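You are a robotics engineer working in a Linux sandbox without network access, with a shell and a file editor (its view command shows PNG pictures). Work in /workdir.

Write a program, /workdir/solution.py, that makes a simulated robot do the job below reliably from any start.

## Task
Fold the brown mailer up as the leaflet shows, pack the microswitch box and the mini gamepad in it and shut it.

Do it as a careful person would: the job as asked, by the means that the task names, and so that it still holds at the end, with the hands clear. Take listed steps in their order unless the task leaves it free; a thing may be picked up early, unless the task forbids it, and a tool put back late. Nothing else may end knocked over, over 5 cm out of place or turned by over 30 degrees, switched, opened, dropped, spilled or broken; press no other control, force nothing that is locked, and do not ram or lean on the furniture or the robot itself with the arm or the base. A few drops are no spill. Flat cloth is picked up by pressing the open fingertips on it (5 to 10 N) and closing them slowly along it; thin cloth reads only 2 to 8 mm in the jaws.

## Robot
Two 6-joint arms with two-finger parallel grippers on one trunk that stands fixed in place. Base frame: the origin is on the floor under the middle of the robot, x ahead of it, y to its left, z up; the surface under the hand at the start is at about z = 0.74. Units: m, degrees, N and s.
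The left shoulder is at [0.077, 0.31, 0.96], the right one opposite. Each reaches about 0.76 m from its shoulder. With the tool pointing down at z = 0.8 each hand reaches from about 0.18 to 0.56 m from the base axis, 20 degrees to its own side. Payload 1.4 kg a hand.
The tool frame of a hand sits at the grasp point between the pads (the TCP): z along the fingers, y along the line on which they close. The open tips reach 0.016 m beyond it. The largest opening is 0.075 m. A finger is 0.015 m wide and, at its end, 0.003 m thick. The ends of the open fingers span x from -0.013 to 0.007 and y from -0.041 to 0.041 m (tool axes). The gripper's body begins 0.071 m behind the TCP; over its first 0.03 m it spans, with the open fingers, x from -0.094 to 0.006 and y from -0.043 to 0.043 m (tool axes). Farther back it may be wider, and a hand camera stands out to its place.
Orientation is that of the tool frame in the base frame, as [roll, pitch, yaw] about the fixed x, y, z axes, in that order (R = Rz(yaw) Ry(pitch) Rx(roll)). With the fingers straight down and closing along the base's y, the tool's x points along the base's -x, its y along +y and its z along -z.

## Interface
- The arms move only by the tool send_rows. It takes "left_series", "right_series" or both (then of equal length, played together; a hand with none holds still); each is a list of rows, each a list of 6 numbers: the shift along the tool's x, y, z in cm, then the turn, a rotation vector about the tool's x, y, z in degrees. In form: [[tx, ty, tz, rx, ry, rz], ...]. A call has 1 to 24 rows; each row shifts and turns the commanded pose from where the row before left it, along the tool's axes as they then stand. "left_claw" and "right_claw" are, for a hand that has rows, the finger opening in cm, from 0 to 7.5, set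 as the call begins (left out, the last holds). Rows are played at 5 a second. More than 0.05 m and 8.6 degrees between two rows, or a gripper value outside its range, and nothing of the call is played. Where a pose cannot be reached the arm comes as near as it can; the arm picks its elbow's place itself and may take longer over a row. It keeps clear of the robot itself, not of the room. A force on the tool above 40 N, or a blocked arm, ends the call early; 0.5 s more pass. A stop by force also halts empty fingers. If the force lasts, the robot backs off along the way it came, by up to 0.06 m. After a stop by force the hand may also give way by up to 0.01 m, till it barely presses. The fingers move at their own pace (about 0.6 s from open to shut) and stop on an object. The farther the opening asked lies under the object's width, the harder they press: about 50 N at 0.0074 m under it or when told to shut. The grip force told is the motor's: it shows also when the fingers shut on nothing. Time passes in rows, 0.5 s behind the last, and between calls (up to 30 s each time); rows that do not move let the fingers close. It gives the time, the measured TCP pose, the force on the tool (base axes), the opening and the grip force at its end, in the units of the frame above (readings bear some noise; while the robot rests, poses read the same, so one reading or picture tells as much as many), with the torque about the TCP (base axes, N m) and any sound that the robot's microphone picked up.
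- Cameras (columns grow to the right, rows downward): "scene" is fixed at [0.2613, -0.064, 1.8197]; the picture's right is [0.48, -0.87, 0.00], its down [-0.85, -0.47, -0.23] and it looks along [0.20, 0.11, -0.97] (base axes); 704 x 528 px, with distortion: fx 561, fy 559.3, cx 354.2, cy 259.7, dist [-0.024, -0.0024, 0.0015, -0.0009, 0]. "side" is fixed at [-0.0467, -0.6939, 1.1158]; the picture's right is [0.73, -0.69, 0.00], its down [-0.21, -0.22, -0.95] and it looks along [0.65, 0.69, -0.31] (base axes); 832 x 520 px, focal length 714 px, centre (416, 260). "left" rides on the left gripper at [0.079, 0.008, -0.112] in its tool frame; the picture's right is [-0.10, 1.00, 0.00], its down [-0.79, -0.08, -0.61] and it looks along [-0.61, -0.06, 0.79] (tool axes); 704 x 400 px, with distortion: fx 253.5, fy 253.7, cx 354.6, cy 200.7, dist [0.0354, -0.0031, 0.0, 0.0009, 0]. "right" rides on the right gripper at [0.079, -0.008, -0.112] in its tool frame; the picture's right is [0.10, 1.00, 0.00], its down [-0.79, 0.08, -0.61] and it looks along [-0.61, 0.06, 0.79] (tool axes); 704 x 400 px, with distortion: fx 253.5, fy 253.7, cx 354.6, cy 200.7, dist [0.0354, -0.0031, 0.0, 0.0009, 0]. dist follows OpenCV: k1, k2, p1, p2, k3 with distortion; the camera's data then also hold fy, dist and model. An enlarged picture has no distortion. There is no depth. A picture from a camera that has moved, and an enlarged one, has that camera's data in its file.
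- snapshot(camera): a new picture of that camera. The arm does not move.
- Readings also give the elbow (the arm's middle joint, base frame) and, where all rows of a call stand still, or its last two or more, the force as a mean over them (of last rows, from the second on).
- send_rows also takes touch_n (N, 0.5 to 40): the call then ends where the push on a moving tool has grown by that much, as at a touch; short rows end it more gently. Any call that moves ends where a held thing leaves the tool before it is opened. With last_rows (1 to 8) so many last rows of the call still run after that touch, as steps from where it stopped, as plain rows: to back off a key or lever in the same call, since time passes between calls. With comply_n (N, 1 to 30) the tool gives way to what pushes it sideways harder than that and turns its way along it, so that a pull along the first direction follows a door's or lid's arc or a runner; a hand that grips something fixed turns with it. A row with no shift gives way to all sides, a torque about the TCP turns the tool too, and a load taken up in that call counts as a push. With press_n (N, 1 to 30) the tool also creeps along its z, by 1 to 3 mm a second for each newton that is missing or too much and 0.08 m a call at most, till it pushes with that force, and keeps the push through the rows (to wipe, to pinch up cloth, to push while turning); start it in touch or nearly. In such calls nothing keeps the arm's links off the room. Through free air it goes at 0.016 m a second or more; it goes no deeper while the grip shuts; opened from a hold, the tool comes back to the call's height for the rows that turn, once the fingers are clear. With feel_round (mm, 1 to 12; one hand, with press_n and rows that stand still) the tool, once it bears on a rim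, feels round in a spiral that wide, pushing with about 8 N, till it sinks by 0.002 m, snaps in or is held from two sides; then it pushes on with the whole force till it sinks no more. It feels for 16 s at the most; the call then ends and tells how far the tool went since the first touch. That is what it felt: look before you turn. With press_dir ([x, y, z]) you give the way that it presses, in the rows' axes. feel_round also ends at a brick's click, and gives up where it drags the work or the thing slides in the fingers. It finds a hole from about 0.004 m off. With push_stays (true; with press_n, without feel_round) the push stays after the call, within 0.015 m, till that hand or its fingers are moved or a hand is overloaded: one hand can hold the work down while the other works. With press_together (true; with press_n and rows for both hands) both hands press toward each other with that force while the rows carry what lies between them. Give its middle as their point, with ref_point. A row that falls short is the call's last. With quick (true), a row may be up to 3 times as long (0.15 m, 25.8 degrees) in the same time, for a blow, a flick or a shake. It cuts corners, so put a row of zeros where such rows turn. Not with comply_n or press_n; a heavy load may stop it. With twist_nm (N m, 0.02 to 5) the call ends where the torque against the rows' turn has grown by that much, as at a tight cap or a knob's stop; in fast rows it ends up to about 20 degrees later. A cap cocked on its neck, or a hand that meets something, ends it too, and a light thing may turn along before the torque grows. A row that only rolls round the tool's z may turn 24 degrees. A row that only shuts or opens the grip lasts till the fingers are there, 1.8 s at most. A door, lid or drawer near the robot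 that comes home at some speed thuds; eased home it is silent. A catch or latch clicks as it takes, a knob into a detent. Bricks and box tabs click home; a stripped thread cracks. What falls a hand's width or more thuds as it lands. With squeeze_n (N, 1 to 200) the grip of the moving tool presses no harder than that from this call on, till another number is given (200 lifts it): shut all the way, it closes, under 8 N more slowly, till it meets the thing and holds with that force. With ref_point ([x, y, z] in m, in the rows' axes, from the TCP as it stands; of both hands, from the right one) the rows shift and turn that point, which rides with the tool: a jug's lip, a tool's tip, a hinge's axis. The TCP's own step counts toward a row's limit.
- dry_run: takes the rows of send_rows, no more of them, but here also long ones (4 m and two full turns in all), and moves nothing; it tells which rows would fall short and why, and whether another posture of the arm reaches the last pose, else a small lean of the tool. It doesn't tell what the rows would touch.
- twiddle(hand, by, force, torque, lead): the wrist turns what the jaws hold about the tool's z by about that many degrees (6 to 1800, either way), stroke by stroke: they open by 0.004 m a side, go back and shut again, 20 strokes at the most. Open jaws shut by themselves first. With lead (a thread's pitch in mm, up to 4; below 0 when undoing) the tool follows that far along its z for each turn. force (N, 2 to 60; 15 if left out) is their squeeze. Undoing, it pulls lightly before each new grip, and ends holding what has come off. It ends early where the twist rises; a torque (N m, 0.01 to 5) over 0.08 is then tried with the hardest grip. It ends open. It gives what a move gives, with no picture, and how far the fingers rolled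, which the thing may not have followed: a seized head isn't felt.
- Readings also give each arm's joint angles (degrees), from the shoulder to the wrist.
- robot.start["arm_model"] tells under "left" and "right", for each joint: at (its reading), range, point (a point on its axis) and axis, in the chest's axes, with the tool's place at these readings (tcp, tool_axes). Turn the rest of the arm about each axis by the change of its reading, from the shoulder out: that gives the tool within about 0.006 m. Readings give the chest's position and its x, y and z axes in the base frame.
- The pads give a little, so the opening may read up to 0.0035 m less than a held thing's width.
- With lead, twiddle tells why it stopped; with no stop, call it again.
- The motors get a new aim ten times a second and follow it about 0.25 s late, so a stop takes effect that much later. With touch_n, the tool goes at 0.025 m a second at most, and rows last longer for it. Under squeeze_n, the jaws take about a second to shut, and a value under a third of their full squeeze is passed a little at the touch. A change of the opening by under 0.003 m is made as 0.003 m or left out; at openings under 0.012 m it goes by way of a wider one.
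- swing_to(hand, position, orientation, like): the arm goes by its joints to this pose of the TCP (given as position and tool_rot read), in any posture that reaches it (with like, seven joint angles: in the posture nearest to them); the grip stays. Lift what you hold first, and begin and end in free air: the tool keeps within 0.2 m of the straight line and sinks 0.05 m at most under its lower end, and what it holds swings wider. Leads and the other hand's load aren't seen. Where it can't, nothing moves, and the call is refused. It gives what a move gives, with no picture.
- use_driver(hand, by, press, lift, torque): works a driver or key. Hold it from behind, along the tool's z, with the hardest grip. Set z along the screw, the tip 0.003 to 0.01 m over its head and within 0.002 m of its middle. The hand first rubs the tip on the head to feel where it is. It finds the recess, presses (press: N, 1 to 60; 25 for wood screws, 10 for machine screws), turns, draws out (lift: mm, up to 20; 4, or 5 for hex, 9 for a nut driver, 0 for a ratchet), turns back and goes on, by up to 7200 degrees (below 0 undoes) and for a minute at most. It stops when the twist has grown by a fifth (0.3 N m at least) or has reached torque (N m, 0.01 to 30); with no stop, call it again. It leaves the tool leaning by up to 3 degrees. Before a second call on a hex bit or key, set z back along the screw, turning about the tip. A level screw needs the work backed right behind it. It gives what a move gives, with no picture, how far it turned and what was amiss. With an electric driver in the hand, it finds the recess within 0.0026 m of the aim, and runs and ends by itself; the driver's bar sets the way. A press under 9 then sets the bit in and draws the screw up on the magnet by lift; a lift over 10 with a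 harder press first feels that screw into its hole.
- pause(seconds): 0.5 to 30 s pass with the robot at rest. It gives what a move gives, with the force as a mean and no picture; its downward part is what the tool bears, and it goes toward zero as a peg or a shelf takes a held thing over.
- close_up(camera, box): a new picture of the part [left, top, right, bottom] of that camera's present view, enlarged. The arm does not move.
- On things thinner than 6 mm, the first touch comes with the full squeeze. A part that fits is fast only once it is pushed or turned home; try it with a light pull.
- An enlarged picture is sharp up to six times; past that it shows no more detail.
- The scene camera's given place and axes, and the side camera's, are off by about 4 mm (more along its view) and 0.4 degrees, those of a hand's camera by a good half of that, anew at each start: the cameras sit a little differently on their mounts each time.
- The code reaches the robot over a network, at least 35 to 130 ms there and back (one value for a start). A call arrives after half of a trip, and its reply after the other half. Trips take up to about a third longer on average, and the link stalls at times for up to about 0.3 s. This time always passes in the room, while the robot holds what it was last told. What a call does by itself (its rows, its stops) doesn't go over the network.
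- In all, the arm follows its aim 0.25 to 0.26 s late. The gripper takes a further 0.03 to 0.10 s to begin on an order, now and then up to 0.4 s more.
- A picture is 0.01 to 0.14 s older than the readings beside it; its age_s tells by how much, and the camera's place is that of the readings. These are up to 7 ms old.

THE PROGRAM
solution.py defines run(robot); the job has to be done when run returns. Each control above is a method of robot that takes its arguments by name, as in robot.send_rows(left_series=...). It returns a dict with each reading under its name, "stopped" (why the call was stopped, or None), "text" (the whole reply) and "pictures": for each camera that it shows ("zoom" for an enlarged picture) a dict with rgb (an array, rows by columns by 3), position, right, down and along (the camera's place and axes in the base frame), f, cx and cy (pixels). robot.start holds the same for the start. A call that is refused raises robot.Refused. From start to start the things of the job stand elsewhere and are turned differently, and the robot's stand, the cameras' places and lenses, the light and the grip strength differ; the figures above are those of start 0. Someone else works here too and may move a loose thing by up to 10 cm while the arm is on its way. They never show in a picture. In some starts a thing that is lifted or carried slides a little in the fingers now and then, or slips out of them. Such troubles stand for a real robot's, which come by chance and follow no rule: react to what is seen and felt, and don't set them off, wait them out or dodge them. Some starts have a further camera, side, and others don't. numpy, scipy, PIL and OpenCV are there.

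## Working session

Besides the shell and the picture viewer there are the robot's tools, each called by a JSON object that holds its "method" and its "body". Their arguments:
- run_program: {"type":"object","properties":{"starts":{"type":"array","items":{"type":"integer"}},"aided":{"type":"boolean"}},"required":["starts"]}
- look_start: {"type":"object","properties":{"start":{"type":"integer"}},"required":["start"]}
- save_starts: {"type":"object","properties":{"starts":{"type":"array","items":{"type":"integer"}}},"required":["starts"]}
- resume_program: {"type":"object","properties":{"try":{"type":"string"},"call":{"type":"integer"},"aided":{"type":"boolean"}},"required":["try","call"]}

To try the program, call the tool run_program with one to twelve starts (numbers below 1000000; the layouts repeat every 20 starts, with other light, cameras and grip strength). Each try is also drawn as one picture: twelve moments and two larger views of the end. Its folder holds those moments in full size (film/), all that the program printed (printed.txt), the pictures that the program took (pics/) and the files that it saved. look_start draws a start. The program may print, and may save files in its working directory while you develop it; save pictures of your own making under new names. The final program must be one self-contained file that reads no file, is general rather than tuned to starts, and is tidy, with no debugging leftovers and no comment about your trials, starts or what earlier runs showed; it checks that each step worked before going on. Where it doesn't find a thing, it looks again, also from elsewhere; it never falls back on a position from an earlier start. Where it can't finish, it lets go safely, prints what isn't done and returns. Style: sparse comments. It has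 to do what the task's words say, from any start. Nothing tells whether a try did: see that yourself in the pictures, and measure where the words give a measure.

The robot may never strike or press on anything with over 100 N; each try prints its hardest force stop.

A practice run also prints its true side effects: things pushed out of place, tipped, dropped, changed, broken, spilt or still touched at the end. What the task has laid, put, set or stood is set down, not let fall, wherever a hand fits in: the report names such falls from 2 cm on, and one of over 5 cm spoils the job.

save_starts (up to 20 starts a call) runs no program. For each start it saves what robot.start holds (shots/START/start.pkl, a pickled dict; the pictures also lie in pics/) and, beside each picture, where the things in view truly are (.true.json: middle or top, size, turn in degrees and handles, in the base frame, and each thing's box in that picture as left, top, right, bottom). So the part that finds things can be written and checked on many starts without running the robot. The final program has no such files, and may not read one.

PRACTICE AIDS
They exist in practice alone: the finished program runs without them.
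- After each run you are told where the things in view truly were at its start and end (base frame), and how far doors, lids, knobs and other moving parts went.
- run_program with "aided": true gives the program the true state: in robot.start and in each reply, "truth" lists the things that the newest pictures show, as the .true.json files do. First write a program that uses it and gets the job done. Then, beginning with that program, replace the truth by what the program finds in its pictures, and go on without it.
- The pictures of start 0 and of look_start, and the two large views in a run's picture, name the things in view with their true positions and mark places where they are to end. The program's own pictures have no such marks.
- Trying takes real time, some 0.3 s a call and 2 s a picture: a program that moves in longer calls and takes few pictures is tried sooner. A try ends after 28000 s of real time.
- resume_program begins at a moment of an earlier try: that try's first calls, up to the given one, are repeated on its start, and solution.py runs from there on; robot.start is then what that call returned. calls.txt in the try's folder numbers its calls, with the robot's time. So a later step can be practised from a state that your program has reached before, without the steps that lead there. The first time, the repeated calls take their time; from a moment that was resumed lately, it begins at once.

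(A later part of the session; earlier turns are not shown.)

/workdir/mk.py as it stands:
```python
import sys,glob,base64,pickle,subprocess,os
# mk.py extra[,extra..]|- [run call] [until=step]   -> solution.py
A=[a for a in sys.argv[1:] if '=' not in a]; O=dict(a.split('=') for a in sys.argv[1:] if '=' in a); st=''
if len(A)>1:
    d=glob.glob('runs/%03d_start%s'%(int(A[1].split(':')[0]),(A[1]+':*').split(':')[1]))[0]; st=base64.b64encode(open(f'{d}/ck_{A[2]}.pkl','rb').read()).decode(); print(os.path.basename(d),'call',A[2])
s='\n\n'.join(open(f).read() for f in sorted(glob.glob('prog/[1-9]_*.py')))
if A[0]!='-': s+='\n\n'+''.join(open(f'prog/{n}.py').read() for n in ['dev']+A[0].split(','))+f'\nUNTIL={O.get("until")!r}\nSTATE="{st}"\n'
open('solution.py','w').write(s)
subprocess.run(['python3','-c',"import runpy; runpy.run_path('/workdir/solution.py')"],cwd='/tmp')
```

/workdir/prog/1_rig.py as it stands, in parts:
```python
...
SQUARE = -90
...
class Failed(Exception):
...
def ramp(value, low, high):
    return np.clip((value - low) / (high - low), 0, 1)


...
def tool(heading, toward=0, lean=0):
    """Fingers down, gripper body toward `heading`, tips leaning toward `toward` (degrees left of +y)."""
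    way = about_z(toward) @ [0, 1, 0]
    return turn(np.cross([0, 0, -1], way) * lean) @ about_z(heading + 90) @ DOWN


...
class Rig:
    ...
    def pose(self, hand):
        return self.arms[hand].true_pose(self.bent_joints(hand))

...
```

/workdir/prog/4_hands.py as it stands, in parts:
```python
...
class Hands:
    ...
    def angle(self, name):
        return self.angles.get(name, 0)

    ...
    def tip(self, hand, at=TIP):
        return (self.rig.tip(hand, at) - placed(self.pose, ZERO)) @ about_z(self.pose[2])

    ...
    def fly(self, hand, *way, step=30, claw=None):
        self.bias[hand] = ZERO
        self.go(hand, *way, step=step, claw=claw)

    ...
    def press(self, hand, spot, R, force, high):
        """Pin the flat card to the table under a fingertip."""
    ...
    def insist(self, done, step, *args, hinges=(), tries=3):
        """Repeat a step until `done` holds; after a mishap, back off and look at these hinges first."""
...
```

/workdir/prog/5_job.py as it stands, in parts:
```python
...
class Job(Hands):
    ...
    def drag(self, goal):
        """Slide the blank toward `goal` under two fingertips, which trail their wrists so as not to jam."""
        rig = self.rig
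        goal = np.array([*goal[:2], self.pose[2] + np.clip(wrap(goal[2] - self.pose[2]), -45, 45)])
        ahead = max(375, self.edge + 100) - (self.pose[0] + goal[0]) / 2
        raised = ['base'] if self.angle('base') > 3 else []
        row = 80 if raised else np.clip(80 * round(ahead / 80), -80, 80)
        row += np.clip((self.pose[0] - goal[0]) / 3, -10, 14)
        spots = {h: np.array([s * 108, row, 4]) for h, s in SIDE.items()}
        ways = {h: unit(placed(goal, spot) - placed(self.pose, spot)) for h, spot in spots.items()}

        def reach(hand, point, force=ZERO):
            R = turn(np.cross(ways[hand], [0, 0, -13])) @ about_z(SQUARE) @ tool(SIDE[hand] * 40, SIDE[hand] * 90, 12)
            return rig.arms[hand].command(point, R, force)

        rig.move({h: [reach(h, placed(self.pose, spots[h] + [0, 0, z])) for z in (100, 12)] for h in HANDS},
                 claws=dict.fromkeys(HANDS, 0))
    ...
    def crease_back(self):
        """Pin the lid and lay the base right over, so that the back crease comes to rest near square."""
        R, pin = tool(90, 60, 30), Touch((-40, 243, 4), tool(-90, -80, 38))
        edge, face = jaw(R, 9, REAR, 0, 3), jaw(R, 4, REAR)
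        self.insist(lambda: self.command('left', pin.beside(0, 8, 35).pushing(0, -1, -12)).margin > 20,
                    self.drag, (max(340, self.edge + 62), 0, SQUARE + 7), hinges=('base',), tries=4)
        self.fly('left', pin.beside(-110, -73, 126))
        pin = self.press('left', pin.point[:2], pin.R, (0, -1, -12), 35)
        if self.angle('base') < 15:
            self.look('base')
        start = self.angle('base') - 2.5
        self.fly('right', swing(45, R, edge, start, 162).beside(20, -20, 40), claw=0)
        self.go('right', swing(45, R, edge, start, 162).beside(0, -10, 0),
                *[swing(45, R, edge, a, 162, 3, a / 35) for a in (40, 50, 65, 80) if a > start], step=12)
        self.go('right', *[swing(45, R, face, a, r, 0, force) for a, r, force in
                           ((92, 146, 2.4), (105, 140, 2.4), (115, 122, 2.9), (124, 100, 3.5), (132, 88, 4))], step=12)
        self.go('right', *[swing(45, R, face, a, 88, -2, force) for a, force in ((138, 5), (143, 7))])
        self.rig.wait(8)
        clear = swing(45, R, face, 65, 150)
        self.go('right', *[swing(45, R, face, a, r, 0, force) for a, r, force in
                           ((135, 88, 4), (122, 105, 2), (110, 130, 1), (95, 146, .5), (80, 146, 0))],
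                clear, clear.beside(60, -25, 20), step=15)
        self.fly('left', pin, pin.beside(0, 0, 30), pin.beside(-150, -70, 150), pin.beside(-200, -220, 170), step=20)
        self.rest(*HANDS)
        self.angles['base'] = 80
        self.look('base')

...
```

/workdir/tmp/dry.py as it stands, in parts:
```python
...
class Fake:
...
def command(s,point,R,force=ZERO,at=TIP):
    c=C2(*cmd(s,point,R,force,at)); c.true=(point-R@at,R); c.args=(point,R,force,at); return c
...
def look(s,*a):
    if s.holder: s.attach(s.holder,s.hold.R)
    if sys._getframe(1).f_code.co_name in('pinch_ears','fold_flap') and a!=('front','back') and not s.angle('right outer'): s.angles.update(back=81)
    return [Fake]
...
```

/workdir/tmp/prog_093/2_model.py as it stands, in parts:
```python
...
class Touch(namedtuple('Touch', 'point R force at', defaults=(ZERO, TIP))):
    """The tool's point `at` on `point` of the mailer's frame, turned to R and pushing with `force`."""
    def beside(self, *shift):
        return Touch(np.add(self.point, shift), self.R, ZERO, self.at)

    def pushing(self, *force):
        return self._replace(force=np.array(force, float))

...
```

```bash
cd /workdir && python3 - <<'EOF'
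p='prog/5_job.py'; s=open(p).read()
s=s.replace("""        row = 80 if raised else np.clip(80 * round(ahead / 80), -80, 80)
        row += np.clip((self.pose[0] - goal[0]) / 3, -10, 14)
""","""        row = (80 if raised else np.clip(80 * round(ahead / 80), -80, 80)) + 14 * ramp(self.pose[0] - goal[0], 0, 40)
""")
old=s[s.index("        self.insist(lambda: self.command('left', pin.beside(0, 8, 35)"):s.index("        start = self.angle('base') - 2.5")]
new="""
        def handy():
            return (np.all(abs(self.pose[1:] - (0, SQUARE)) < (45, 18))
                    and self.command('left', pin.beside(0, 8, 35).pushing(0, -1, -12)).margin > 20)

        self.insist(handy, self.drag, (max(340, self.edge + 62), 0, SQUARE + 7), hinges=('base',), tries=4)
        self.fly('left', pin.beside(-110, -73, 126))
        pin = self.press('left', pin.point[:2], pin.R, (0, -1, -12), 35 + 65 * (self.angle('base') < 15))
        if self.angle('base') < 15:
            self.look('base')
            if abs(self.tip('left') - pin.point).max() > 12:
                raise Failed('the blank slid from under the finger')
"""
s=s.replace(old,new)
open(p,'w').write(s)
EOF
python3 mk.py aided && python3 - <<'EOF'
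import sys
sys.argv=['x']
src=open('/workdir/tmp/dry.py').read().split("job=Job(Fake())")[0]
exec(src)
job=Job(Fake())
pin=Touch((-40, 243, 4), tool(-90, -80, 38))
for x in (340,350,360,370):
  for yaw in (-90,-83):
    job.pose=np.array([x,0,yaw]); print(x,yaw,[round(job.command('left',t).margin) for t in (pin.beside(0,8,35).pushing(0,-1,-12),pin.beside(0,0,35),pin.beside(0,0,70),pin.beside(0,0,100))])
EOF
```

```text
340 -90 [35, 45, 39, 33]
340 -83 [47, 56, 50, 45]
350 -90 [30, 40, 34, 26]
350 -83 [44, 53, 47, 42]
360 -90 [-1, 29, 18, -5]
360 -83 [40, 50, 44, 38]
370 -90 [-14, -4, -10, -17]
370 -83 [36, 46, 40, 34]
```

```bash
cd /workdir && sed -i "s/(0, -1, -12), 35 + 65 \* (self.angle('base') < 15))/(0, -1, -12), 35)/" prog/5_job.py && python3 mk.py aided && for e in 130 200 285; do echo edge $e; python3 tmp/dry.py edge=$e to=raise_walls audit=1 | sed 's/carry_out:[0-9]*\///'; done; python3 tmp/dry.py from=fold_ears | sed 's/carry_out:[0-9]*\///'
```

```text
edge 130
tip_base:1106/lift_edge:1090 CMD arms fore-j5 27
tip_base:1114 l p0 finger-back 0
crease_back:1146 l p0 finger-tuck -0
edge 200
tip_base:1106/lift_edge:1090 CMD arms fore-j5 27
tip_base:1114 l p0 finger-back 0
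crease_back:1146 l p0 finger-tuck -0
edge 285
tip_base:1106/lift_edge:1090 CMD arms fore-j5 27
tip_base:1106/lift_edge:1096 CMD arms fore-j5 29
tip_base:1114 l p0 finger-back 0
crease_back:1146 l p0 finger-tuck -0
fold_back_ear:1230/fold_flap:1210 r cam table 6
fold_back_ear:1230/fold_flap:1214 r p0 finger-back 2
fold_back_ear:1230/fold_flap:1214 r cam table 8
fold_front_ear:1239/fold_flap:1214 r p0 j5-tuck 3
fold_back_ear:1230/fold_flap:1203/held_by:1199/hold_front:1187 arms body-finger 12
fold_back_ear:1230/fold_flap:1203/held_by:1199/hold_front:1191 arms finger-finger 8
fold_back_ear:1230/fold_flap:1203/held_by:1199/hold_front:1193/let_go:900 arms finger-finger 8
fold_back_ear:1230/fold_flap:1203/held_by:1199/hold_front:1193/let_go:901/grip:315 arms finger-finger 10
fold_back_ear:1230/fold_flap:1203/held_by:1199/hold_front:1193/let_go:902 arms finger-finger 9
fold_back_ear:1230/fold_flap:1210 l cam table 6
fold_back_ear:1230/fold_flap:1214 l p0 finger-back -1
fold_back_ear:1230/fold_flap:1214 l cam table 8
fold_front_ear:1239/fold_flap:1214 l p0 j5-tuck 3
roll_side:1710/roll:1330 arms j5-j5 14
roll_side:1711/seat:1343 arms j5-j5 3
roll_side:1711/seat:1343 CMD arms j5-j5 22
roll_side:1711/seat:1350 r p1 finger-RI -0
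roll_side:1711/seat:1350 l p1 finger-LI -1
fold_wing:1531/fold_flap:1203/held_by:1199/hold_front:1187 arms finger-finger 10
fold_wing:1531/fold_flap:1203/held_by:1199/hold_front:1191 arms finger-finger 4
fold_wing:1531/fold_flap:1203/held_by:1199/hold_front:1193/let_go:900 arms finger-finger 4
fold_wing:1531/fold_flap:1203/held_by:1199/hold_front:1193/let_go:901/grip:315 arms finger-finger 8
fold_wing:1531/fold_flap:1203/held_by:1199/hold_front:1193/let_go:902 arms finger-finger 14
lower_lid:1555 r motor chest 2
tuck_in:1733/crease_tuck:1620 r p0 finger-tuck -1
tuck_in:1733/crease_tuck:1620 r p0 body-tuck 5
tuck_in:1733/crease_tuck:1620 r p1 finger-tuck -1
tuck_in:1735/shut:1647 CMD arms body-finger 23
tuck_in:1735/shut:1652 r p0 finger-lid -0
tuck_in:1735/shut:1652 r p0 finger-tuck -1
tuck_in:1735/shut:1652 r p0 body-lid 7
tuck_in:1735/shut:1652 r p0 body-tuck 6
tuck_in:1735/shut:1652 r p1 finger-lid 1
tuck_in:1735/shut:1652 r p1 finger-tuck -1
tuck_in:1737/press_lid:1660 r p0 finger-lid -1
```

{"method": "run_program", "body": {"starts": [67,68,74,121,123,124,125,129,130,131,138,139], "aided": true}}

```text
start 67: the program ran to its end; ended at 758 s after 514 calls; force stops 0; side effects: none; picture: runs/100_start67/film.png
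truly, at the start (base frame, m): brown mailer middle [0.412, -0.028, 0.741], turned -83.0 degrees; microswitch box middle [0.514, -0.332, 0.748], turned -22.0 degrees; brown mailer inside top [0.416, -0.027, 0.743], turned -83.0 degrees; mini gamepad middle [0.439, 0.347, 0.748], turned -146.0 degrees; brown mailer left front ear middle [0.32, 0.069, 0.741], turned to -0.0 degrees (shut 90.0, open 0.0); brown mailer left inner wall middle [0.389, 0.154, 0.741], turned to -0.0 degrees (shut 90.0, open 0.0); brown mailer left wall top middle [0.393, 0.122, 0.741], turned to -0.0 degrees (shut 90.0, open 0.0); brown mailer left outer wall middle [0.397, 0.089, 0.741], turned to -0.0 degrees (shut 90.0, open 0.0); brown mailer left back ear middle [0.477, 0.089, 0.741], turned to 0.0 degrees (shut 90.0, open 0.0); brown mailer front wall middle [0.332, -0.038, 0.741], turned to 0.0 degrees (shut 90.0, open 0.0); brown mailer back wall middle [0.493, -0.017, 0.741], turned to -0.0 degrees (shut 90.0, open 0.0); brown mailer left lid wing middle [0.559, 0.091, 0.741], turned to 0.0 degrees (shut 90.0, open 0.0); brown mailer right front ear middle [0.347, -0.144, 0.741], turned to -0.0 degrees (shut 90.0, open 0.0); brown mailer lid middle [0.572, -0.007, 0.741], turned to -0.0 degrees (shut 90.0, open 0.0); brown mailer right outer wall middle [0.428, -0.145, 0.741], turned to -0.0 degrees (shut 90.0, open 0.0); brown mailer right back ear middle [0.505, -0.124, 0.741], turned to 0.0 degrees (shut 90.0, open 0.0)
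truly, at the end (base frame, m): brown mailer middle [0.383, 0.002, 0.741], turned -78.0 degrees; microswitch box middle [0.382, 0.004, 0.751], turned 102.0 degrees; brown mailer inside top [0.387, 0.003, 0.743], turned -78.0 degrees; brown mailer left wall top middle [0.366, 0.086, 0.801], turned to 89.6 degrees (shut 90.0, open 0.0); brown mailer right wall top middle [0.401, -0.081, 0.801], turned to 89.5 degrees (shut 90.0, open 0.0); brown mailer right front ear middle [0.372, -0.087, 0.77], turned to 89.4 degrees (shut 90.0, open 0.0); brown mailer left outer wall middle [0.365, 0.089, 0.771], turned to 89.5 degrees (shut 90.0, open 0.0); brown mailer left front ear middle [0.337, 0.079, 0.77], turned to 89.4 degrees (shut 90.0, open 0.0); brown mailer left inner wall middle [0.366, 0.082, 0.772], turned to 89.7 degrees (shut 90.0, open 0.0); brown mailer left back ear middle [0.393, 0.091, 0.769], turned to 89.5 degrees (shut 90.0, open 0.0); brown mailer left lid wing middle [0.369, 0.077, 0.777], turned to 93.2 degrees (shut 90.0, open 0.0); brown mailer right outer wall middle [0.402, -0.084, 0.771], turned to 89.5 degrees (shut 90.0, open 0.0); brown mailer right inner wall middle [0.4, -0.077, 0.772], turned to 89.8 degrees (shut 90.0, open 0.0); brown mailer right lid wing middle [0.4, -0.071, 0.777], turned to 94.0 degrees (shut 90.0, open 0.0); brown mailer right back ear middle [0.429, -0.075, 0.769], turned to 89.5 degrees (shut 90.0, open 0.0); brown mailer front wall middle [0.333, -0.009, 0.771], turned to 89.2 degrees (shut 90.0, open 0.0)
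truly, parts that move: brown mailer left front ear turns from 90 (shut) to 0 (open) degrees: -0 at the start, -0 to 171.9 on the way, 89.4 at the end; brown mailer left inner wall turns from 90 (shut) to 0 (open) degrees: -0 at the start, -0 to 111.1 on the way, 89.7 at the end; brown mailer left wall top turns from 90 (shut) to 0 (open) degrees: -0 at the start, -0 to 99.2 on the way, 89.6 at the end; brown mailer left outer wall turns from 90 (shut) to 0 (open) degrees: -0 at the start, -0.2 to 90.5 on the way, 89.5 at the end; brown mailer left back ear turns from 90 (shut) to 0 (open) degrees: 0 at the start, -0.5 to 172 on the way, 89.5 at the end; brown mailer front wall turns from 90 (shut) to 0 (open) degrees: 0 at the start, -4 to 92.2 on the way, 89.2 at the end; brown mailer back wall turns from 90 (shut) to 0 (open) degrees: -0 at the start, -0 to 138.6 on the way, 91.2 at the end; brown mailer left lid wing turns from 90 (shut) to 0 (open) degrees: 0 at the start, -0.6 to 171 on the way, 93.2 at the end

start 68: the program ran to its end; ended at 806 s after 562 calls; force stops 0; side effects: none; picture: runs/100_start68/film.png
truly, at the start (base frame, m): brown mailer middle [0.342, 0.053, 0.741], turned -73.0 degrees; microswitch box middle [0.442, -0.288, 0.748], turned 59.0 degrees; brown mailer inside top [0.346, 0.055, 0.743], turned -73.0 degrees; mini gamepad middle [0.441, 0.358, 0.748], turned -87.0 degrees; brown mailer right front ear middle [0.298, -0.073, 0.741], turned to -0.0 degrees (shut 90.0, open 0.0); brown mailer right wall top middle [0.386, -0.091, 0.741], turned to -0.0 degrees (shut 90.0, open 0.0); brown mailer right outer wall middle [0.377, -0.06, 0.741], turned to -0.0 degrees (shut 90.0, open 0.0); brown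 mailer right inner wall middle [0.396, -0.122, 0.741], turned to -0.0 degrees (shut 90.0, open 0.0); brown mailer front wall middle [0.265, 0.03, 0.741], turned to 0.0 degrees (shut 90.0, open 0.0); brown mailer left inner wall middle [0.289, 0.228, 0.741], turned to -0.0 degrees (shut 90.0, open 0.0); brown mailer right back ear middle [0.45, -0.026, 0.741], turned to 0.0 degrees (shut 90.0, open 0.0); brown mailer left wall top middle [0.299, 0.198, 0.741], turned to -0.0 degrees (shut 90.0, open 0.0); brown mailer left outer wall middle [0.308, 0.166, 0.741], turned to -0.0 degrees (shut 90.0, open 0.0); brown mailer left back ear middle [0.387, 0.179, 0.741], turned to 0.0 degrees (shut 90.0, open 0.0); brown mailer left front ear middle [0.235, 0.133, 0.741], turned to -0.0 degrees (shut 90.0, open 0.0); brown mailer back wall middle [0.42, 0.077, 0.741], turned to -0.0 degrees (shut 90.0, open 0.0)
truly, at the end (base frame, m): brown mailer middle [0.402, 0.001, 0.741], turned -86.0 degrees; microswitch box middle [0.402, -0.003, 0.751], turned 93.0 degrees; brown mailer inside top [0.406, 0.001, 0.743], turned -86.0 degrees; mini gamepad middle [0.406, -0.001, 0.768], turned 93.0 degrees; brown mailer left wall top middle [0.396, 0.086, 0.801], turned to 89.8 degrees (shut 90.0, open 0.0); brown mailer right wall top middle [0.408, -0.084, 0.801], turned to 89.3 degrees (shut 90.0, open 0.0); brown mailer left front ear middle [0.367, 0.083, 0.77], turned to 89.4 degrees (shut 90.0, open 0.0); brown mailer left outer wall middle [0.396, 0.089, 0.771], turned to 89.5 degrees (shut 90.0, open 0.0); brown mailer right front ear middle [0.379, -0.086, 0.77], turned to 89.4 degrees (shut 90.0, open 0.0); brown mailer left inner wall middle [0.396, 0.082, 0.772],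 turned to 89.5 degrees (shut 90.0, open 0.0); brown mailer left lid wing middle [0.398, 0.076, 0.777], turned to 94.6 degrees (shut 90.0, open 0.0); brown mailer right outer wall middle [0.409, -0.088, 0.771], turned to 89.5 degrees (shut 90.0, open 0.0); brown mailer left back ear middle [0.424, 0.088, 0.769], turned to 89.5 degrees (shut 90.0, open 0.0); brown mailer right inner wall middle [0.408, -0.081, 0.772], turned to 90.0 degrees (shut 90.0, open 0.0); brown mailer right lid wing middle [0.409, -0.075, 0.777], turned to 92.9 degrees (shut 90.0, open 0.0); brown mailer right back ear middle [0.437, -0.082, 0.769], turned to 89.5 degrees (shut 90.0, open 0.0)
truly, parts that move: brown mailer right front ear turns from 90 (shut) to 0 (open) degrees: -0 at the start, -0 to 171.8 on the way, 89.4 at the end; brown mailer right wall top turns from 90 (shut) to 0 (open) degrees: -0 at the start, -0 to 99.2 on the way, 89.3 at the end; brown mailer right outer wall turns from 90 (shut) to 0 (open) degrees: -0 at the start, -0.2 to 90.5 on the way, 89.5 at the end; brown mailer right inner wall turns from 90 (shut) to 0 (open) degrees: -0 at the start, -0 to 110.2 on the way, 90 at the end; brown mailer front wall turns from 90 (shut) to 0 (open) degrees: 0 at the start, -0.4 to 91.9 on the way, 89.2 at the end; brown mailer left inner wall turns from 90 (shut) to 0 (open) degrees: -0 at the start, -0 to 107.1 on the way, 89.5 at the end; brown mailer right back ear turns from 90 (shut) to 0 (open) degrees: 0 at the start, -4.6 to 168.3 on the way, 89.5 at the end; brown mailer left wall top turns from 90 (shut) to 0 (open) degrees: -0 at the start, -0 to 98.6 on the way, 89.8 at the end

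start 74: the program ran to its end; ended at 816 s after 537 calls; force stops 0; side effects: none; picture: runs/100_start74/film.png
truly, at the start (base frame, m): brown mailer middle [0.28, -0.085, 0.741], turned -63.0 degrees; microswitch box middle [0.343, -0.359, 0.748], turned -65.0 degrees; brown mailer inside top [0.283, -0.083, 0.743], turned -63.0 degrees; mini gamepad middle [0.379, 0.268, 0.748], turned 54.0 degrees; brown mailer right outer wall middle [0.333, -0.19, 0.741], turned to -0.0 degrees (shut 90.0, open 0.0); brown mailer right wall top middle [0.348, -0.22, 0.741], turned to -0.0 degrees (shut 90.0, open 0.0); brown mailer left back ear middle [0.302, 0.047, 0.741], turned to 0.0 degrees (shut 90.0, open 0.0); brown mailer right inner wall middle [0.363, -0.248, 0.741], turned to -0.0 degrees (shut 90.0, open 0.0); brown mailer left outer wall middle [0.226, 0.02, 0.741], turned to -0.0 degrees (shut 90.0, open 0.0); brown mailer left wall top middle [0.211, 0.049, 0.741], turned to -0.0 degrees (shut 90.0, open 0.0); brown mailer right back ear middle [0.399, -0.145, 0.741], turned to 0.0 degrees (shut 90.0, open 0.0); brown mailer right front ear middle [0.258, -0.217, 0.741], turned to -0.0 degrees (shut 90.0, open 0.0); brown mailer left inner wall middle [0.197, 0.078, 0.741], turned to -0.0 degrees (shut 90.0, open 0.0); brown mailer left lid wing middle [0.378, 0.075, 0.741], turned to 0.0 degrees (shut 90.0, open 0.0); brown mailer back wall middle [0.352, -0.048, 0.741], turned to -0.0 degrees (shut 90.0, open 0.0); brown mailer left front ear middle [0.16, -0.026, 0.741], turned to -0.0 degrees (shut 90.0, open 0.0)
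truly, at the end (base frame, m): brown mailer middle [0.401, -0.005, 0.741], turned -88.0 degrees; microswitch box middle [0.402, -0.009, 0.751], turned 93.0 degrees; brown mailer inside top [0.405, -0.005, 0.743], turned -88.0 degrees; mini gamepad middle [0.4, -0.002, 0.768], turned -88.0 degrees; brown mailer right wall top middle [0.404, -0.091, 0.801], turned to 89.3 degrees (shut 90.0, open 0.0); yellow t-shirt middle [0.549, 0.467, 0.772], its own corners (two of the hem, then the upper outer ends) [[0.545, 0.546, 0.741], [0.553, 0.474, 0.741], [0.451, 0.418, 0.741], [0.626, 0.522, 0.741]], the middle of its top edge [0.527, 0.383, 0.745], 20% lying open; brown mailer left wall top middle [0.397, 0.08, 0.801], turned to 90.4 degrees (shut 90.0, open 0.0); brown mailer right front ear middle [0.374, -0.092, 0.77], turned to 89.4 degrees (shut 90.0, open 0.0); brown mailer right outer wall middle [0.404, -0.094, 0.771], turned to 89.5 degrees (shut 90.0, open 0.0); brown mailer left front ear middle [0.368, 0.079, 0.77], turned to 89.4 degrees (shut 90.0, open 0.0); brown mailer left outer wall middle [0.397, 0.083, 0.771], turned to 89.5 degrees (shut 90.0, open 0.0); brown mailer right inner wall middle [0.404, -0.087, 0.772], turned to 90.0 degrees (shut 90.0, open 0.0); brown mailer right lid wing middle [0.405, -0.081, 0.777], turned to 92.6 degrees (shut 90.0, open 0.0); brown mailer left inner wall middle [0.398, 0.076, 0.772], turned to 88.9 degrees (shut 90.0, open 0.0); brown mailer left lid wing middle [0.399, 0.07, 0.777], turned to 94.8 degrees (shut 90.0, open 0.0); brown mailer right back ear middle [0.432, -0.089, 0.769], turned to 89.5 degrees (shut 90.0, open 0.0)
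truly, parts that move: brown mailer right outer wall turns from 90 (shut) to 0 (open) degrees: -0 at the start, -0.5 to 90.5 on the way, 89.5 at the end; brown mailer right wall top turns from 90 (shut) to 0 (open) degrees: -0 at the start, -0 to 98.1 on the way, 89.3 at the end; brown mailer left back ear turns from 90 (shut) to 0 (open) degrees: 0 at the start, -0.1 to 172 on the way, 89.5 at the end; brown mailer right inner wall turns from 90 (shut) to 0 (open) degrees: -0 at the start, -0 to 110.6 on the way, 90 at the end; brown mailer left outer wall turns from 90 (shut) to 0 (open) degrees: -0 at the start, -0.6 to 90.5 on the way, 89.5 at the end; brown mailer left wall top turns from 90 (shut) to 0 (open) degrees: -0 at the start, -0 to 99.5 on the way, 90.4 at the end; brown mailer right back ear turns from 90 (shut) to 0 (open) degrees: 0 at the start, -4.5 to 172 on the way, 89.5 at the end; brown mailer right front ear turns from 90 (shut) to 0 (open) degrees: -0 at the start, -0 to 170.2 on the way, 89.4 at the end

start 121: the program ran to its end; ended at 872 s after 592 calls; force stops 0; side effects: none; picture: runs/100_start121/film.png
truly, at the start (base frame, m): brown mailer middle [0.431, 0.042, 0.741], turned -82.0 degrees; microswitch box middle [0.471, -0.23, 0.748], turned -154.0 degrees; brown mailer inside top [0.435, 0.043, 0.743], turned -82.0 degrees; mini gamepad middle [0.57, 0.373, 0.748], turned -156.0 degrees; brown mailer left inner wall middle [0.405, 0.223, 0.741], turned to -0.0 degrees (shut 90.0, open 0.0); brown mailer right inner wall middle [0.456, -0.139, 0.741], turned to -0.0 degrees (shut 90.0, open 0.0); brown mailer right wall top middle [0.452, -0.107, 0.741], turned to -0.0 degrees (shut 90.0,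 open 0.0); brown mailer right front ear middle [0.367, -0.076, 0.741], turned to -0.0 degrees (shut 90.0, open 0.0); brown mailer left wall top middle [0.409, 0.191, 0.741], turned to -0.0 degrees (shut 90.0, open 0.0); brown mailer left front ear middle [0.337, 0.137, 0.741], turned to -0.0 degrees (shut 90.0, open 0.0)
truly, at the end (base frame, m): brown mailer middle [0.379, 0.006, 0.741], turned -79.0 degrees; microswitch box middle [0.378, -0.002, 0.751], turned -79.0 degrees; brown mailer inside top [0.383, 0.006, 0.743], turned -79.0 degrees; mini gamepad middle [0.38, 0.005, 0.768], turned 103.0 degrees; brown mailer left wall top middle [0.363, 0.089, 0.801], turned to 89.6 degrees (shut 90.0, open 0.0); brown mailer left outer wall middle [0.362, 0.092, 0.771], turned to 89.5 degrees (shut 90.0, open 0.0); brown mailer right wall top middle [0.396, -0.078, 0.801], turned to 90.1 degrees (shut 90.0, open 0.0); brown mailer left front ear middle [0.334, 0.083, 0.77], turned to 89.4 degrees (shut 90.0, open 0.0); brown mailer left inner wall middle [0.363, 0.085, 0.772], turned to 89.7 degrees (shut 90.0, open 0.0); brown mailer left back ear middle [0.391, 0.095, 0.769], turned to 89.5 degrees (shut 90.0, open 0.0); brown mailer left lid wing middle [0.366, 0.08, 0.777], turned to 92.9 degrees (shut 90.0, open 0.0); brown mailer right front ear middle [0.367, -0.084, 0.77], turned to 89.4 degrees (shut 90.0, open 0.0); brown mailer right outer wall middle [0.396, -0.081, 0.771], turned to 89.5 degrees (shut 90.0, open 0.0); brown mailer right inner wall middle [0.395, -0.074, 0.772], turned to 89.2 degrees (shut 90.0, open 0.0); brown mailer right lid wing middle [0.395, -0.068, 0.777], turned to 94.1 degrees (shut 90.0, open 0.0); brown mailer right back ear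 middle [0.423, -0.072, 0.769], turned to 89.5 degrees (shut 90.0, open 0.0)
truly, parts that move: brown mailer left inner wall turns from 90 (shut) to 0 (open) degrees: -0 at the start, -0 to 111.1 on the way, 89.7 at the end; brown mailer right inner wall turns from 90 (shut) to 0 (open) degrees: -0 at the start, -0 to 110.7 on the way, 89.2 at the end; brown mailer right wall top turns from 90 (shut) to 0 (open) degrees: -0 at the start, -0 to 99.1 on the way, 90.1 at the end; brown mailer right front ear turns from 90 (shut) to 0 (open) degrees: -0 at the start, -0.1 to 171.8 on the way, 89.4 at the end; brown mailer left wall top turns from 90 (shut) to 0 (open) degrees: -0 at the start, -0 to 99.1 on the way, 89.6 at the end; brown mailer left front ear turns from 90 (shut) to 0 (open) degrees: -0 at the start, -0.1 to 171.7 on the way, 89.4 at the end; brown mailer left outer wall turns from 90 (shut) to 0 (open) degrees: -0 at the start, -0 to 90.5 on the way, 89.5 at the end; brown mailer left back ear turns from 90 (shut) to 0 (open) degrees: 0 at the start, -0.4 to 172 on the way, 89.5 at the end

start 123: the program ran to its end; ended at 932 s after 647 calls; force stops 0; side effects: none; picture: runs/100_start123/film.png
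truly, at the start (base frame, m): brown mailer middle [0.267, -0.097, 0.741], turned -65.0 degrees; microswitch box middle [0.301, -0.399, 0.748], turned -4.0 degrees; brown mailer inside top [0.271, -0.095, 0.743], turned -65.0 degrees; mini gamepad middle [0.382, 0.214, 0.748], turned 122.0 degrees; brown mailer left back ear middle [0.295, 0.034, 0.741], turned to 0.0 degrees (shut 90.0, open 0.0); brown mailer left outer wall middle [0.218, 0.011, 0.741], turned to -0.0 degrees (shut 90.0, open 0.0); brown mailer right inner wall middle [0.343, -0.263, 0.741], turned to -0.0 degrees (shut 90.0, open 0.0); brown mailer left wall top middle [0.205, 0.04, 0.741], turned to -0.0 degrees (shut 90.0, open 0.0); brown mailer right wall top middle [0.33, -0.234, 0.741], turned to -0.0 degrees (shut 90.0, open 0.0); brown mailer left inner wall middle [0.191, 0.07, 0.741], turned to -0.0 degrees (shut 90.0, open 0.0); brown mailer back wall middle [0.341, -0.063, 0.741], turned to -0.0 degrees (shut 90.0, open 0.0); brown mailer left lid wing middle [0.373, 0.059, 0.741], turned to 0.0 degrees (shut 90.0, open 0.0); brown mailer right outer wall middle [0.316, -0.204, 0.741], turned to -0.0 degrees (shut 90.0, open 0.0); brown mailer right front ear middle [0.24, -0.228, 0.741], turned to -0.0 degrees (shut 90.0, open 0.0); brown mailer left front ear middle [0.15, -0.032, 0.741], turned to -0.0 degrees (shut 90.0, open 0.0); brown mailer lid middle [0.413, -0.03, 0.741], turned to -0.0 degrees (shut 90.0, open 0.0)
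truly, at the end (base frame, m): brown mailer middle [0.401, 0.002, 0.741], turned -85.0 degrees; microswitch box middle [0.401, -0.001, 0.751], turned 95.0 degrees; brown mailer inside top [0.405, 0.003, 0.743], turned -85.0 degrees; mini gamepad middle [0.401, -0.001, 0.768], turned 95.0 degrees; yellow t-shirt middle [0.549, 0.417, 0.772], its own corners (two of the hem, then the upper outer ends) [[0.545, 0.496, 0.741], [0.553, 0.424, 0.741], [0.451, 0.368, 0.741], [0.626, 0.472, 0.741]], the middle of its top edge [0.527, 0.333, 0.745], 20% lying open; brown mailer left wall top middle [0.393, 0.087, 0.801], turned to 90.2 degrees (shut 90.0, open 0.0); brown mailer right wall top middle [0.408, -0.083, 0.801], turned to 90.3 degrees (shut 90.0, open 0.0); brown mailer left outer wall middle [0.393, 0.09, 0.771], turned to 89.5 degrees (shut 90.0, open 0.0); brown mailer right front ear middle [0.379, -0.085, 0.77], turned to 89.4 degrees (shut 90.0, open 0.0); brown mailer left inner wall middle [0.394, 0.083, 0.772], turned to 89.1 degrees (shut 90.0, open 0.0); brown mailer left lid wing middle [0.395, 0.077, 0.777], turned to 95.2 degrees (shut 90.0, open 0.0); brown mailer right outer wall middle [0.408, -0.086, 0.771], turned to 89.5 degrees (shut 90.0, open 0.0); brown mailer left back ear middle [0.422, 0.089, 0.769], turned to 89.5 degrees (shut 90.0, open 0.0); brown mailer right inner wall middle [0.408, -0.079, 0.772], turned to 89.0 degrees (shut 90.0, open 0.0); brown mailer right lid wing middle [0.408, -0.074, 0.777], turned to 91.5 degrees (shut 90.0, open 0.0); brown mailer right back ear middle [0.436, -0.08, 0.769], turned to 89.5 degrees (shut 90.0, open 0.0)
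truly, parts that move: brown mailer left back ear turns from 90 (shut) to 0 (open) degrees: 0 at the start, -0.1 to 172 on the way, 89.5 at the end; brown mailer left outer wall turns from 90 (shut) to 0 (open) degrees: -0 at the start, -0 to 90.5 on the way, 89.5 at the end; brown mailer right inner wall turns from 90 (shut) to 0 (open) degrees: -0 at the start, -0 to 110.1 on the way, 89 at the end; brown mailer left wall top turns from 90 (shut) to 0 (open) degrees: -0 at the start, -0 to 98.9 on the way, 90.2 at the end; brown mailer right wall top turns from 90 (shut) to 0 (open) degrees: -0 at the start, -0 to 98.8 on the way, 90.3 at the end; brown mailer left inner wall turns from 90 (shut) to 0 (open) degrees: -0 at the start, -0 to 107.6 on the way, 89.1 at the end; brown mailer back wall turns from 90 (shut) to 0 (open) degrees: -0 at the start, -0 to 138.3 on the way, 91.2 at the end; brown mailer left lid wing turns from 90 (shut) to 0 (open) degrees: 0 at the start, 0 to 172 on the way, 95.2 at the end

start 124: the program ran to its end; ended at 767 s after 528 calls; force stops 0; side effects: none; picture: runs/100_start124/film.png
truly, at the start (base frame, m): brown mailer middle [0.33, -0.089, 0.741], turned -63.0 degrees; microswitch box middle [0.398, -0.352, 0.748], turned 110.0 degrees; brown mailer inside top [0.333, -0.087, 0.743], turned -63.0 degrees; mini gamepad middle [0.413, 0.273, 0.748], turned 14.0 degrees; brown mailer left back ear middle [0.351, 0.043, 0.741], turned to 0.0 degrees (shut 90.0, open 0.0); brown mailer left wall top middle [0.26, 0.045, 0.741], turned to -0.0 degrees (shut 90.0, open 0.0); brown mailer left inner wall middle [0.245, 0.073, 0.741], turned to -0.0 degrees (shut 90.0, open 0.0); brown mailer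 left outer wall middle [0.275, 0.015, 0.741], turned to -0.0 degrees (shut 90.0, open 0.0); brown mailer left lid wing middle [0.427, 0.072, 0.741], turned to 0.0 degrees (shut 90.0, open 0.0); brown mailer front wall middle [0.258, -0.126, 0.741], turned to 0.0 degrees (shut 90.0, open 0.0); brown mailer right front ear middle [0.308, -0.221, 0.741], turned to -0.0 degrees (shut 90.0, open 0.0); brown mailer right outer wall middle [0.384, -0.194, 0.741], turned to -0.0 degrees (shut 90.0, open 0.0); brown mailer back wall middle [0.402, -0.052, 0.741], turned to -0.0 degrees (shut 90.0, open 0.0); brown mailer left front ear middle [0.209, -0.031, 0.741], turned to -0.0 degrees (shut 90.0, open 0.0); brown mailer right wall top middle [0.399, -0.223, 0.741], turned to -0.0 degrees (shut 90.0, open 0.0); brown mailer lid middle [0.472, -0.015, 0.741], turned to -0.0 degrees (shut 90.0, open 0.0)
truly, at the end (base frame, m): brown mailer middle [0.397, -0.008, 0.741], turned -84.0 degrees; microswitch box middle [0.396, -0.013, 0.751], turned -84.0 degrees; brown mailer inside top [0.401, -0.008, 0.743], turned -84.0 degrees; mini gamepad middle [0.397, -0.01, 0.768], turned -84.0 degrees; brown mailer right wall top middle [0.406, -0.093, 0.801], turned to 89.3 degrees (shut 90.0, open 0.0); yellow t-shirt middle [0.549, 0.467, 0.772], its own corners (two of the hem, then the upper outer ends) [[0.545, 0.546, 0.741], [0.553, 0.474, 0.741], [0.451, 0.418, 0.741], [0.626, 0.522, 0.741]], the middle of its top edge [0.527, 0.383, 0.745], 20% lying open; brown mailer left wall top middle [0.388, 0.077, 0.801], turned to 90.2 degrees (shut 90.0, open 0.0); brown mailer right front ear middle [0.377, -0.096, 0.77], turned to 89.4 degrees (shut 90.0, open 0.0); brown mailer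 right outer wall middle [0.406, -0.096, 0.771], turned to 89.5 degrees (shut 90.0, open 0.0); brown mailer right inner wall middle [0.405, -0.089, 0.772], turned to 90.0 degrees (shut 90.0, open 0.0); brown mailer left front ear middle [0.358, 0.073, 0.77], turned to 89.4 degrees (shut 90.0, open 0.0); brown mailer left outer wall middle [0.387, 0.08, 0.771], turned to 89.5 degrees (shut 90.0, open 0.0); brown mailer right lid wing middle [0.406, -0.084, 0.777], turned to 92.5 degrees (shut 90.0, open 0.0); brown mailer left inner wall middle [0.388, 0.073, 0.772], turned to 89.1 degrees (shut 90.0, open 0.0); brown mailer left lid wing middle [0.39, 0.068, 0.777], turned to 92.7 degrees (shut 90.0, open 0.0); brown mailer left back ear middle [0.416, 0.079, 0.769], turned to 89.5 degrees (shut 90.0, open 0.0)
truly, parts that move: brown mailer left back ear turns from 90 (shut) to 0 (open) degrees: 0 at the start, 0 to 172 on the way, 89.5 at the end; brown mailer left wall top turns from 90 (shut) to 0 (open) degrees: -0 at the start, -0 to 99.4 on the way, 90.2 at the end; brown mailer left inner wall turns from 90 (shut) to 0 (open) degrees: -0 at the start, -0 to 109.6 on the way, 89.1 at the end; brown mailer left outer wall turns from 90 (shut) to 0 (open) degrees: -0 at the start, -0 to 90.5 on the way, 89.5 at the end; brown mailer left lid wing turns from 90 (shut) to 0 (open) degrees: 0 at the start, 0 to 169.2 on the way, 92.7 at the end; brown mailer front wall turns from 90 (shut) to 0 (open) degrees: 0 at the start, -5.1 to 92.6 on the way, 89.2 at the end; brown mailer right front ear turns from 90 (shut) to 0 (open) degrees: -0 at the start, -0 to 166 on the way, 89.4 at the end; brown mailer right outer wall turns from 90 (shut) to 0 (open) degrees: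 -0 at the start, -0 to 90.5 on the way, 89.5 at the end

start 125: the program ran to its end; ended at 847 s after 592 calls; force stops 0; side effects: none; picture: runs/100_start125/film.png
truly, at the start (base frame, m): brown mailer middle [0.362, 0.068, 0.741], turned -77.0 degrees; microswitch box middle [0.41, -0.213, 0.748], turned -164.0 degrees; brown mailer inside top [0.366, 0.069, 0.743], turned -77.0 degrees; mini gamepad middle [0.527, 0.427, 0.748], turned 86.0 degrees; brown mailer right front ear middle [0.308, -0.054, 0.741], turned to -0.0 degrees (shut 90.0, open 0.0); brown mailer right wall top middle [0.395, -0.079, 0.741], turned to -0.0 degrees (shut 90.0, open 0.0); brown mailer right outer wall middle [0.388, -0.047, 0.741], turned to -0.0 degrees (shut 90.0, open 0.0); brown mailer right inner wall middle [0.402, -0.11, 0.741], turned to -0.0 degrees (shut 90.0, open 0.0); brown mailer front wall middle [0.283, 0.051, 0.741], turned to 0.0 degrees (shut 90.0, open 0.0); brown mailer right back ear middle [0.463, -0.019, 0.741], turned to 0.0 degrees (shut 90.0, open 0.0); brown mailer back wall middle [0.441, 0.086, 0.741], turned to -0.0 degrees (shut 90.0, open 0.0); brown mailer right lid wing middle [0.54, 0.007, 0.741], turned to 0.0 degrees (shut 90.0, open 0.0); brown mailer left front ear middle [0.261, 0.156, 0.741], turned to -0.0 degrees (shut 90.0, open 0.0); brown mailer lid middle [0.518, 0.103, 0.741], turned to -0.0 degrees (shut 90.0, open 0.0); brown mailer left outer wall middle [0.336, 0.183, 0.741], turned to -0.0 degrees (shut 90.0, open 0.0); brown mailer left back ear middle [0.416, 0.19, 0.741], turned to 0.0 degrees (shut 90.0, open 0.0)
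truly, at the end (base frame, m): brown mailer middle [0.404, -0.002, 0.741], turned -88.0 degrees; microswitch box middle [0.404, -0.003, 0.751], turned -87.0 degrees; brown mailer inside top [0.408, -0.002, 0.743], turned -88.0 degrees; mini gamepad middle [0.403, 0.005, 0.768], turned -88.0 degrees; brown mailer left wall top middle [0.4, 0.083, 0.801], turned to 90.2 degrees (shut 90.0, open 0.0); brown mailer right wall top middle [0.407, -0.087, 0.801], turned to 89.2 degrees (shut 90.0, open 0.0); brown mailer right front ear middle [0.378, -0.088, 0.77], turned to 89.4 degrees (shut 90.0, open 0.0); brown mailer left front ear middle [0.371, 0.082, 0.77], turned to 89.4 degrees (shut 90.0, open 0.0); brown mailer left outer wall middle [0.4, 0.087, 0.771], turned to 89.5 degrees (shut 90.0, open 0.0); brown mailer right outer wall middle [0.408, -0.09, 0.771], turned to 89.5 degrees (shut 90.0, open 0.0); brown mailer left inner wall middle [0.4, 0.079, 0.772], turned to 89.1 degrees (shut 90.0, open 0.0); brown mailer right inner wall middle [0.407, -0.083, 0.772], turned to 90.1 degrees (shut 90.0, open 0.0); brown mailer left lid wing middle [0.402, 0.074, 0.777], turned to 94.2 degrees (shut 90.0, open 0.0); brown mailer right lid wing middle [0.408, -0.078, 0.777], turned to 91.3 degrees (shut 90.0, open 0.0); brown mailer left back ear middle [0.429, 0.084, 0.769], turned to 89.5 degrees (shut 90.0, open 0.0); brown mailer right back ear middle [0.436, -0.086, 0.769], turned to 89.5 degrees (shut 90.0, open 0.0)
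truly, parts that move: brown mailer right front ear turns from 90 (shut) to 0 (open) degrees: -0 at the start, -0 to 171.2 on the way, 89.4 at the end; brown mailer right wall top turns from 90 (shut) to 0 (open) degrees: -0 at the start, -0 to 98.7 on the way, 89.2 at the end; brown mailer right outer wall turns from 90 (shut) to 0 (open) degrees: -0 at the start, -0.2 to 90.5 on the way, 89.5 at the end; brown mailer right inner wall turns from 90 (shut) to 0 (open) degrees: -0 at the start, -0 to 111 on the way, 90.1 at the end; brown mailer front wall turns from 90 (shut) to 0 (open) degrees: 0 at the start, -2.3 to 91.4 on the way, 89.2 at the end; brown mailer right back ear turns from 90 (shut) to 0 (open) degrees: 0 at the start, -4.5 to 167.6 on the way, 89.5 at the end; brown mailer back wall turns from 90 (shut) to 0 (open) degrees: -0 at the start, -0 to 138.9 on the way, 91.2 at the end; brown mailer right lid wing turns from 90 (shut) to 0 (open) degrees: 0 at the start, 0 to 168 on the way, 91.3 at the end

start 129: the program ran to its end; ended at 809 s after 540 calls; force stops 0; side effects: none; picture: runs/100_start129/film.png
truly, at the start (base frame, m): brown mailer middle [0.337, -0.025, 0.741], turned -66.0 degrees; microswitch box middle [0.362, -0.394, 0.748], turned -87.0 degrees; brown mailer inside top [0.341, -0.024, 0.743], turned -66.0 degrees; mini gamepad middle [0.375, 0.24, 0.748], turned 143.0 degrees; brown mailer left outer wall middle [0.29, 0.083, 0.741], turned to -0.0 degrees (shut 90.0, open 0.0); brown mailer left back ear middle [0.367, 0.105, 0.741], turned to 0.0 degrees (shut 90.0, open 0.0); brown mailer left wall top middle [0.276, 0.113, 0.741], turned to -0.0 degrees (shut 90.0, open 0.0); brown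 mailer left inner wall middle [0.264, 0.142, 0.741], turned to -0.0 degrees (shut 90.0, open 0.0); brown mailer left front ear middle [0.221, 0.041, 0.741], turned to -0.0 degrees (shut 90.0, open 0.0); brown mailer back wall middle [0.411, 0.007, 0.741], turned to -0.0 degrees (shut 90.0, open 0.0); brown mailer right front ear middle [0.307, -0.156, 0.741], turned to -0.0 degrees (shut 90.0, open 0.0); brown mailer left lid wing middle [0.445, 0.129, 0.741], turned to 0.0 degrees (shut 90.0, open 0.0); brown mailer front wall middle [0.263, -0.058, 0.741], turned to 0.0 degrees (shut 90.0, open 0.0); brown mailer right outer wall middle [0.385, -0.133, 0.741], turned to -0.0 degrees (shut 90.0, open 0.0); brown mailer right wall top middle [0.398, -0.163, 0.741], turned to -0.0 degrees (shut 90.0, open 0.0); brown mailer lid middle [0.484, 0.039, 0.741], turned to -0.0 degrees (shut 90.0, open 0.0)
truly, at the end (base frame, m): brown mailer middle [0.396, 0.005, 0.741], turned -78.0 degrees; microswitch box middle [0.397, 0.004, 0.751], turned 105.0 degrees; brown mailer inside top [0.4, 0.006, 0.743], turned -78.0 degrees; mini gamepad middle [0.397, 0.002, 0.768], turned 105.0 degrees; yellow t-shirt middle [0.549, 0.417, 0.772], its own corners (two of the hem, then the upper outer ends) [[0.545, 0.496, 0.741], [0.553, 0.424, 0.741], [0.451, 0.368, 0.741], [0.626, 0.472, 0.741]], the middle of its top edge [0.527, 0.333, 0.745], 20% lying open; brown mailer left wall top middle [0.378, 0.088, 0.801], turned to 89.8 degrees (shut 90.0, open 0.0); brown mailer left outer wall middle [0.377, 0.092, 0.771], turned to 89.5 degrees (shut 90.0, open 0.0); brown mailer left front ear middle [0.349, 0.082, 0.77], turned to 89.4 degrees (shut 90.0, open 0.0); brown mailer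 left inner wall middle [0.378, 0.085, 0.772], turned to 89.5 degrees (shut 90.0, open 0.0); brown mailer right wall top middle [0.414, -0.078, 0.801], turned to 89.2 degrees (shut 90.0, open 0.0); brown mailer left back ear middle [0.405, 0.094, 0.769], turned to 89.5 degrees (shut 90.0, open 0.0); brown mailer left lid wing middle [0.381, 0.079, 0.777], turned to 94.4 degrees (shut 90.0, open 0.0); brown mailer right front ear middle [0.385, -0.084, 0.77], turned to 89.4 degrees (shut 90.0, open 0.0); brown mailer right outer wall middle [0.414, -0.081, 0.771], turned to 89.5 degrees (shut 90.0, open 0.0); brown mailer right inner wall middle [0.413, -0.074, 0.772], turned to 90.1 degrees (shut 90.0, open 0.0); brown mailer right lid wing middle [0.413, -0.069, 0.777], turned to 92.0 degrees (shut 90.0, open 0.0)
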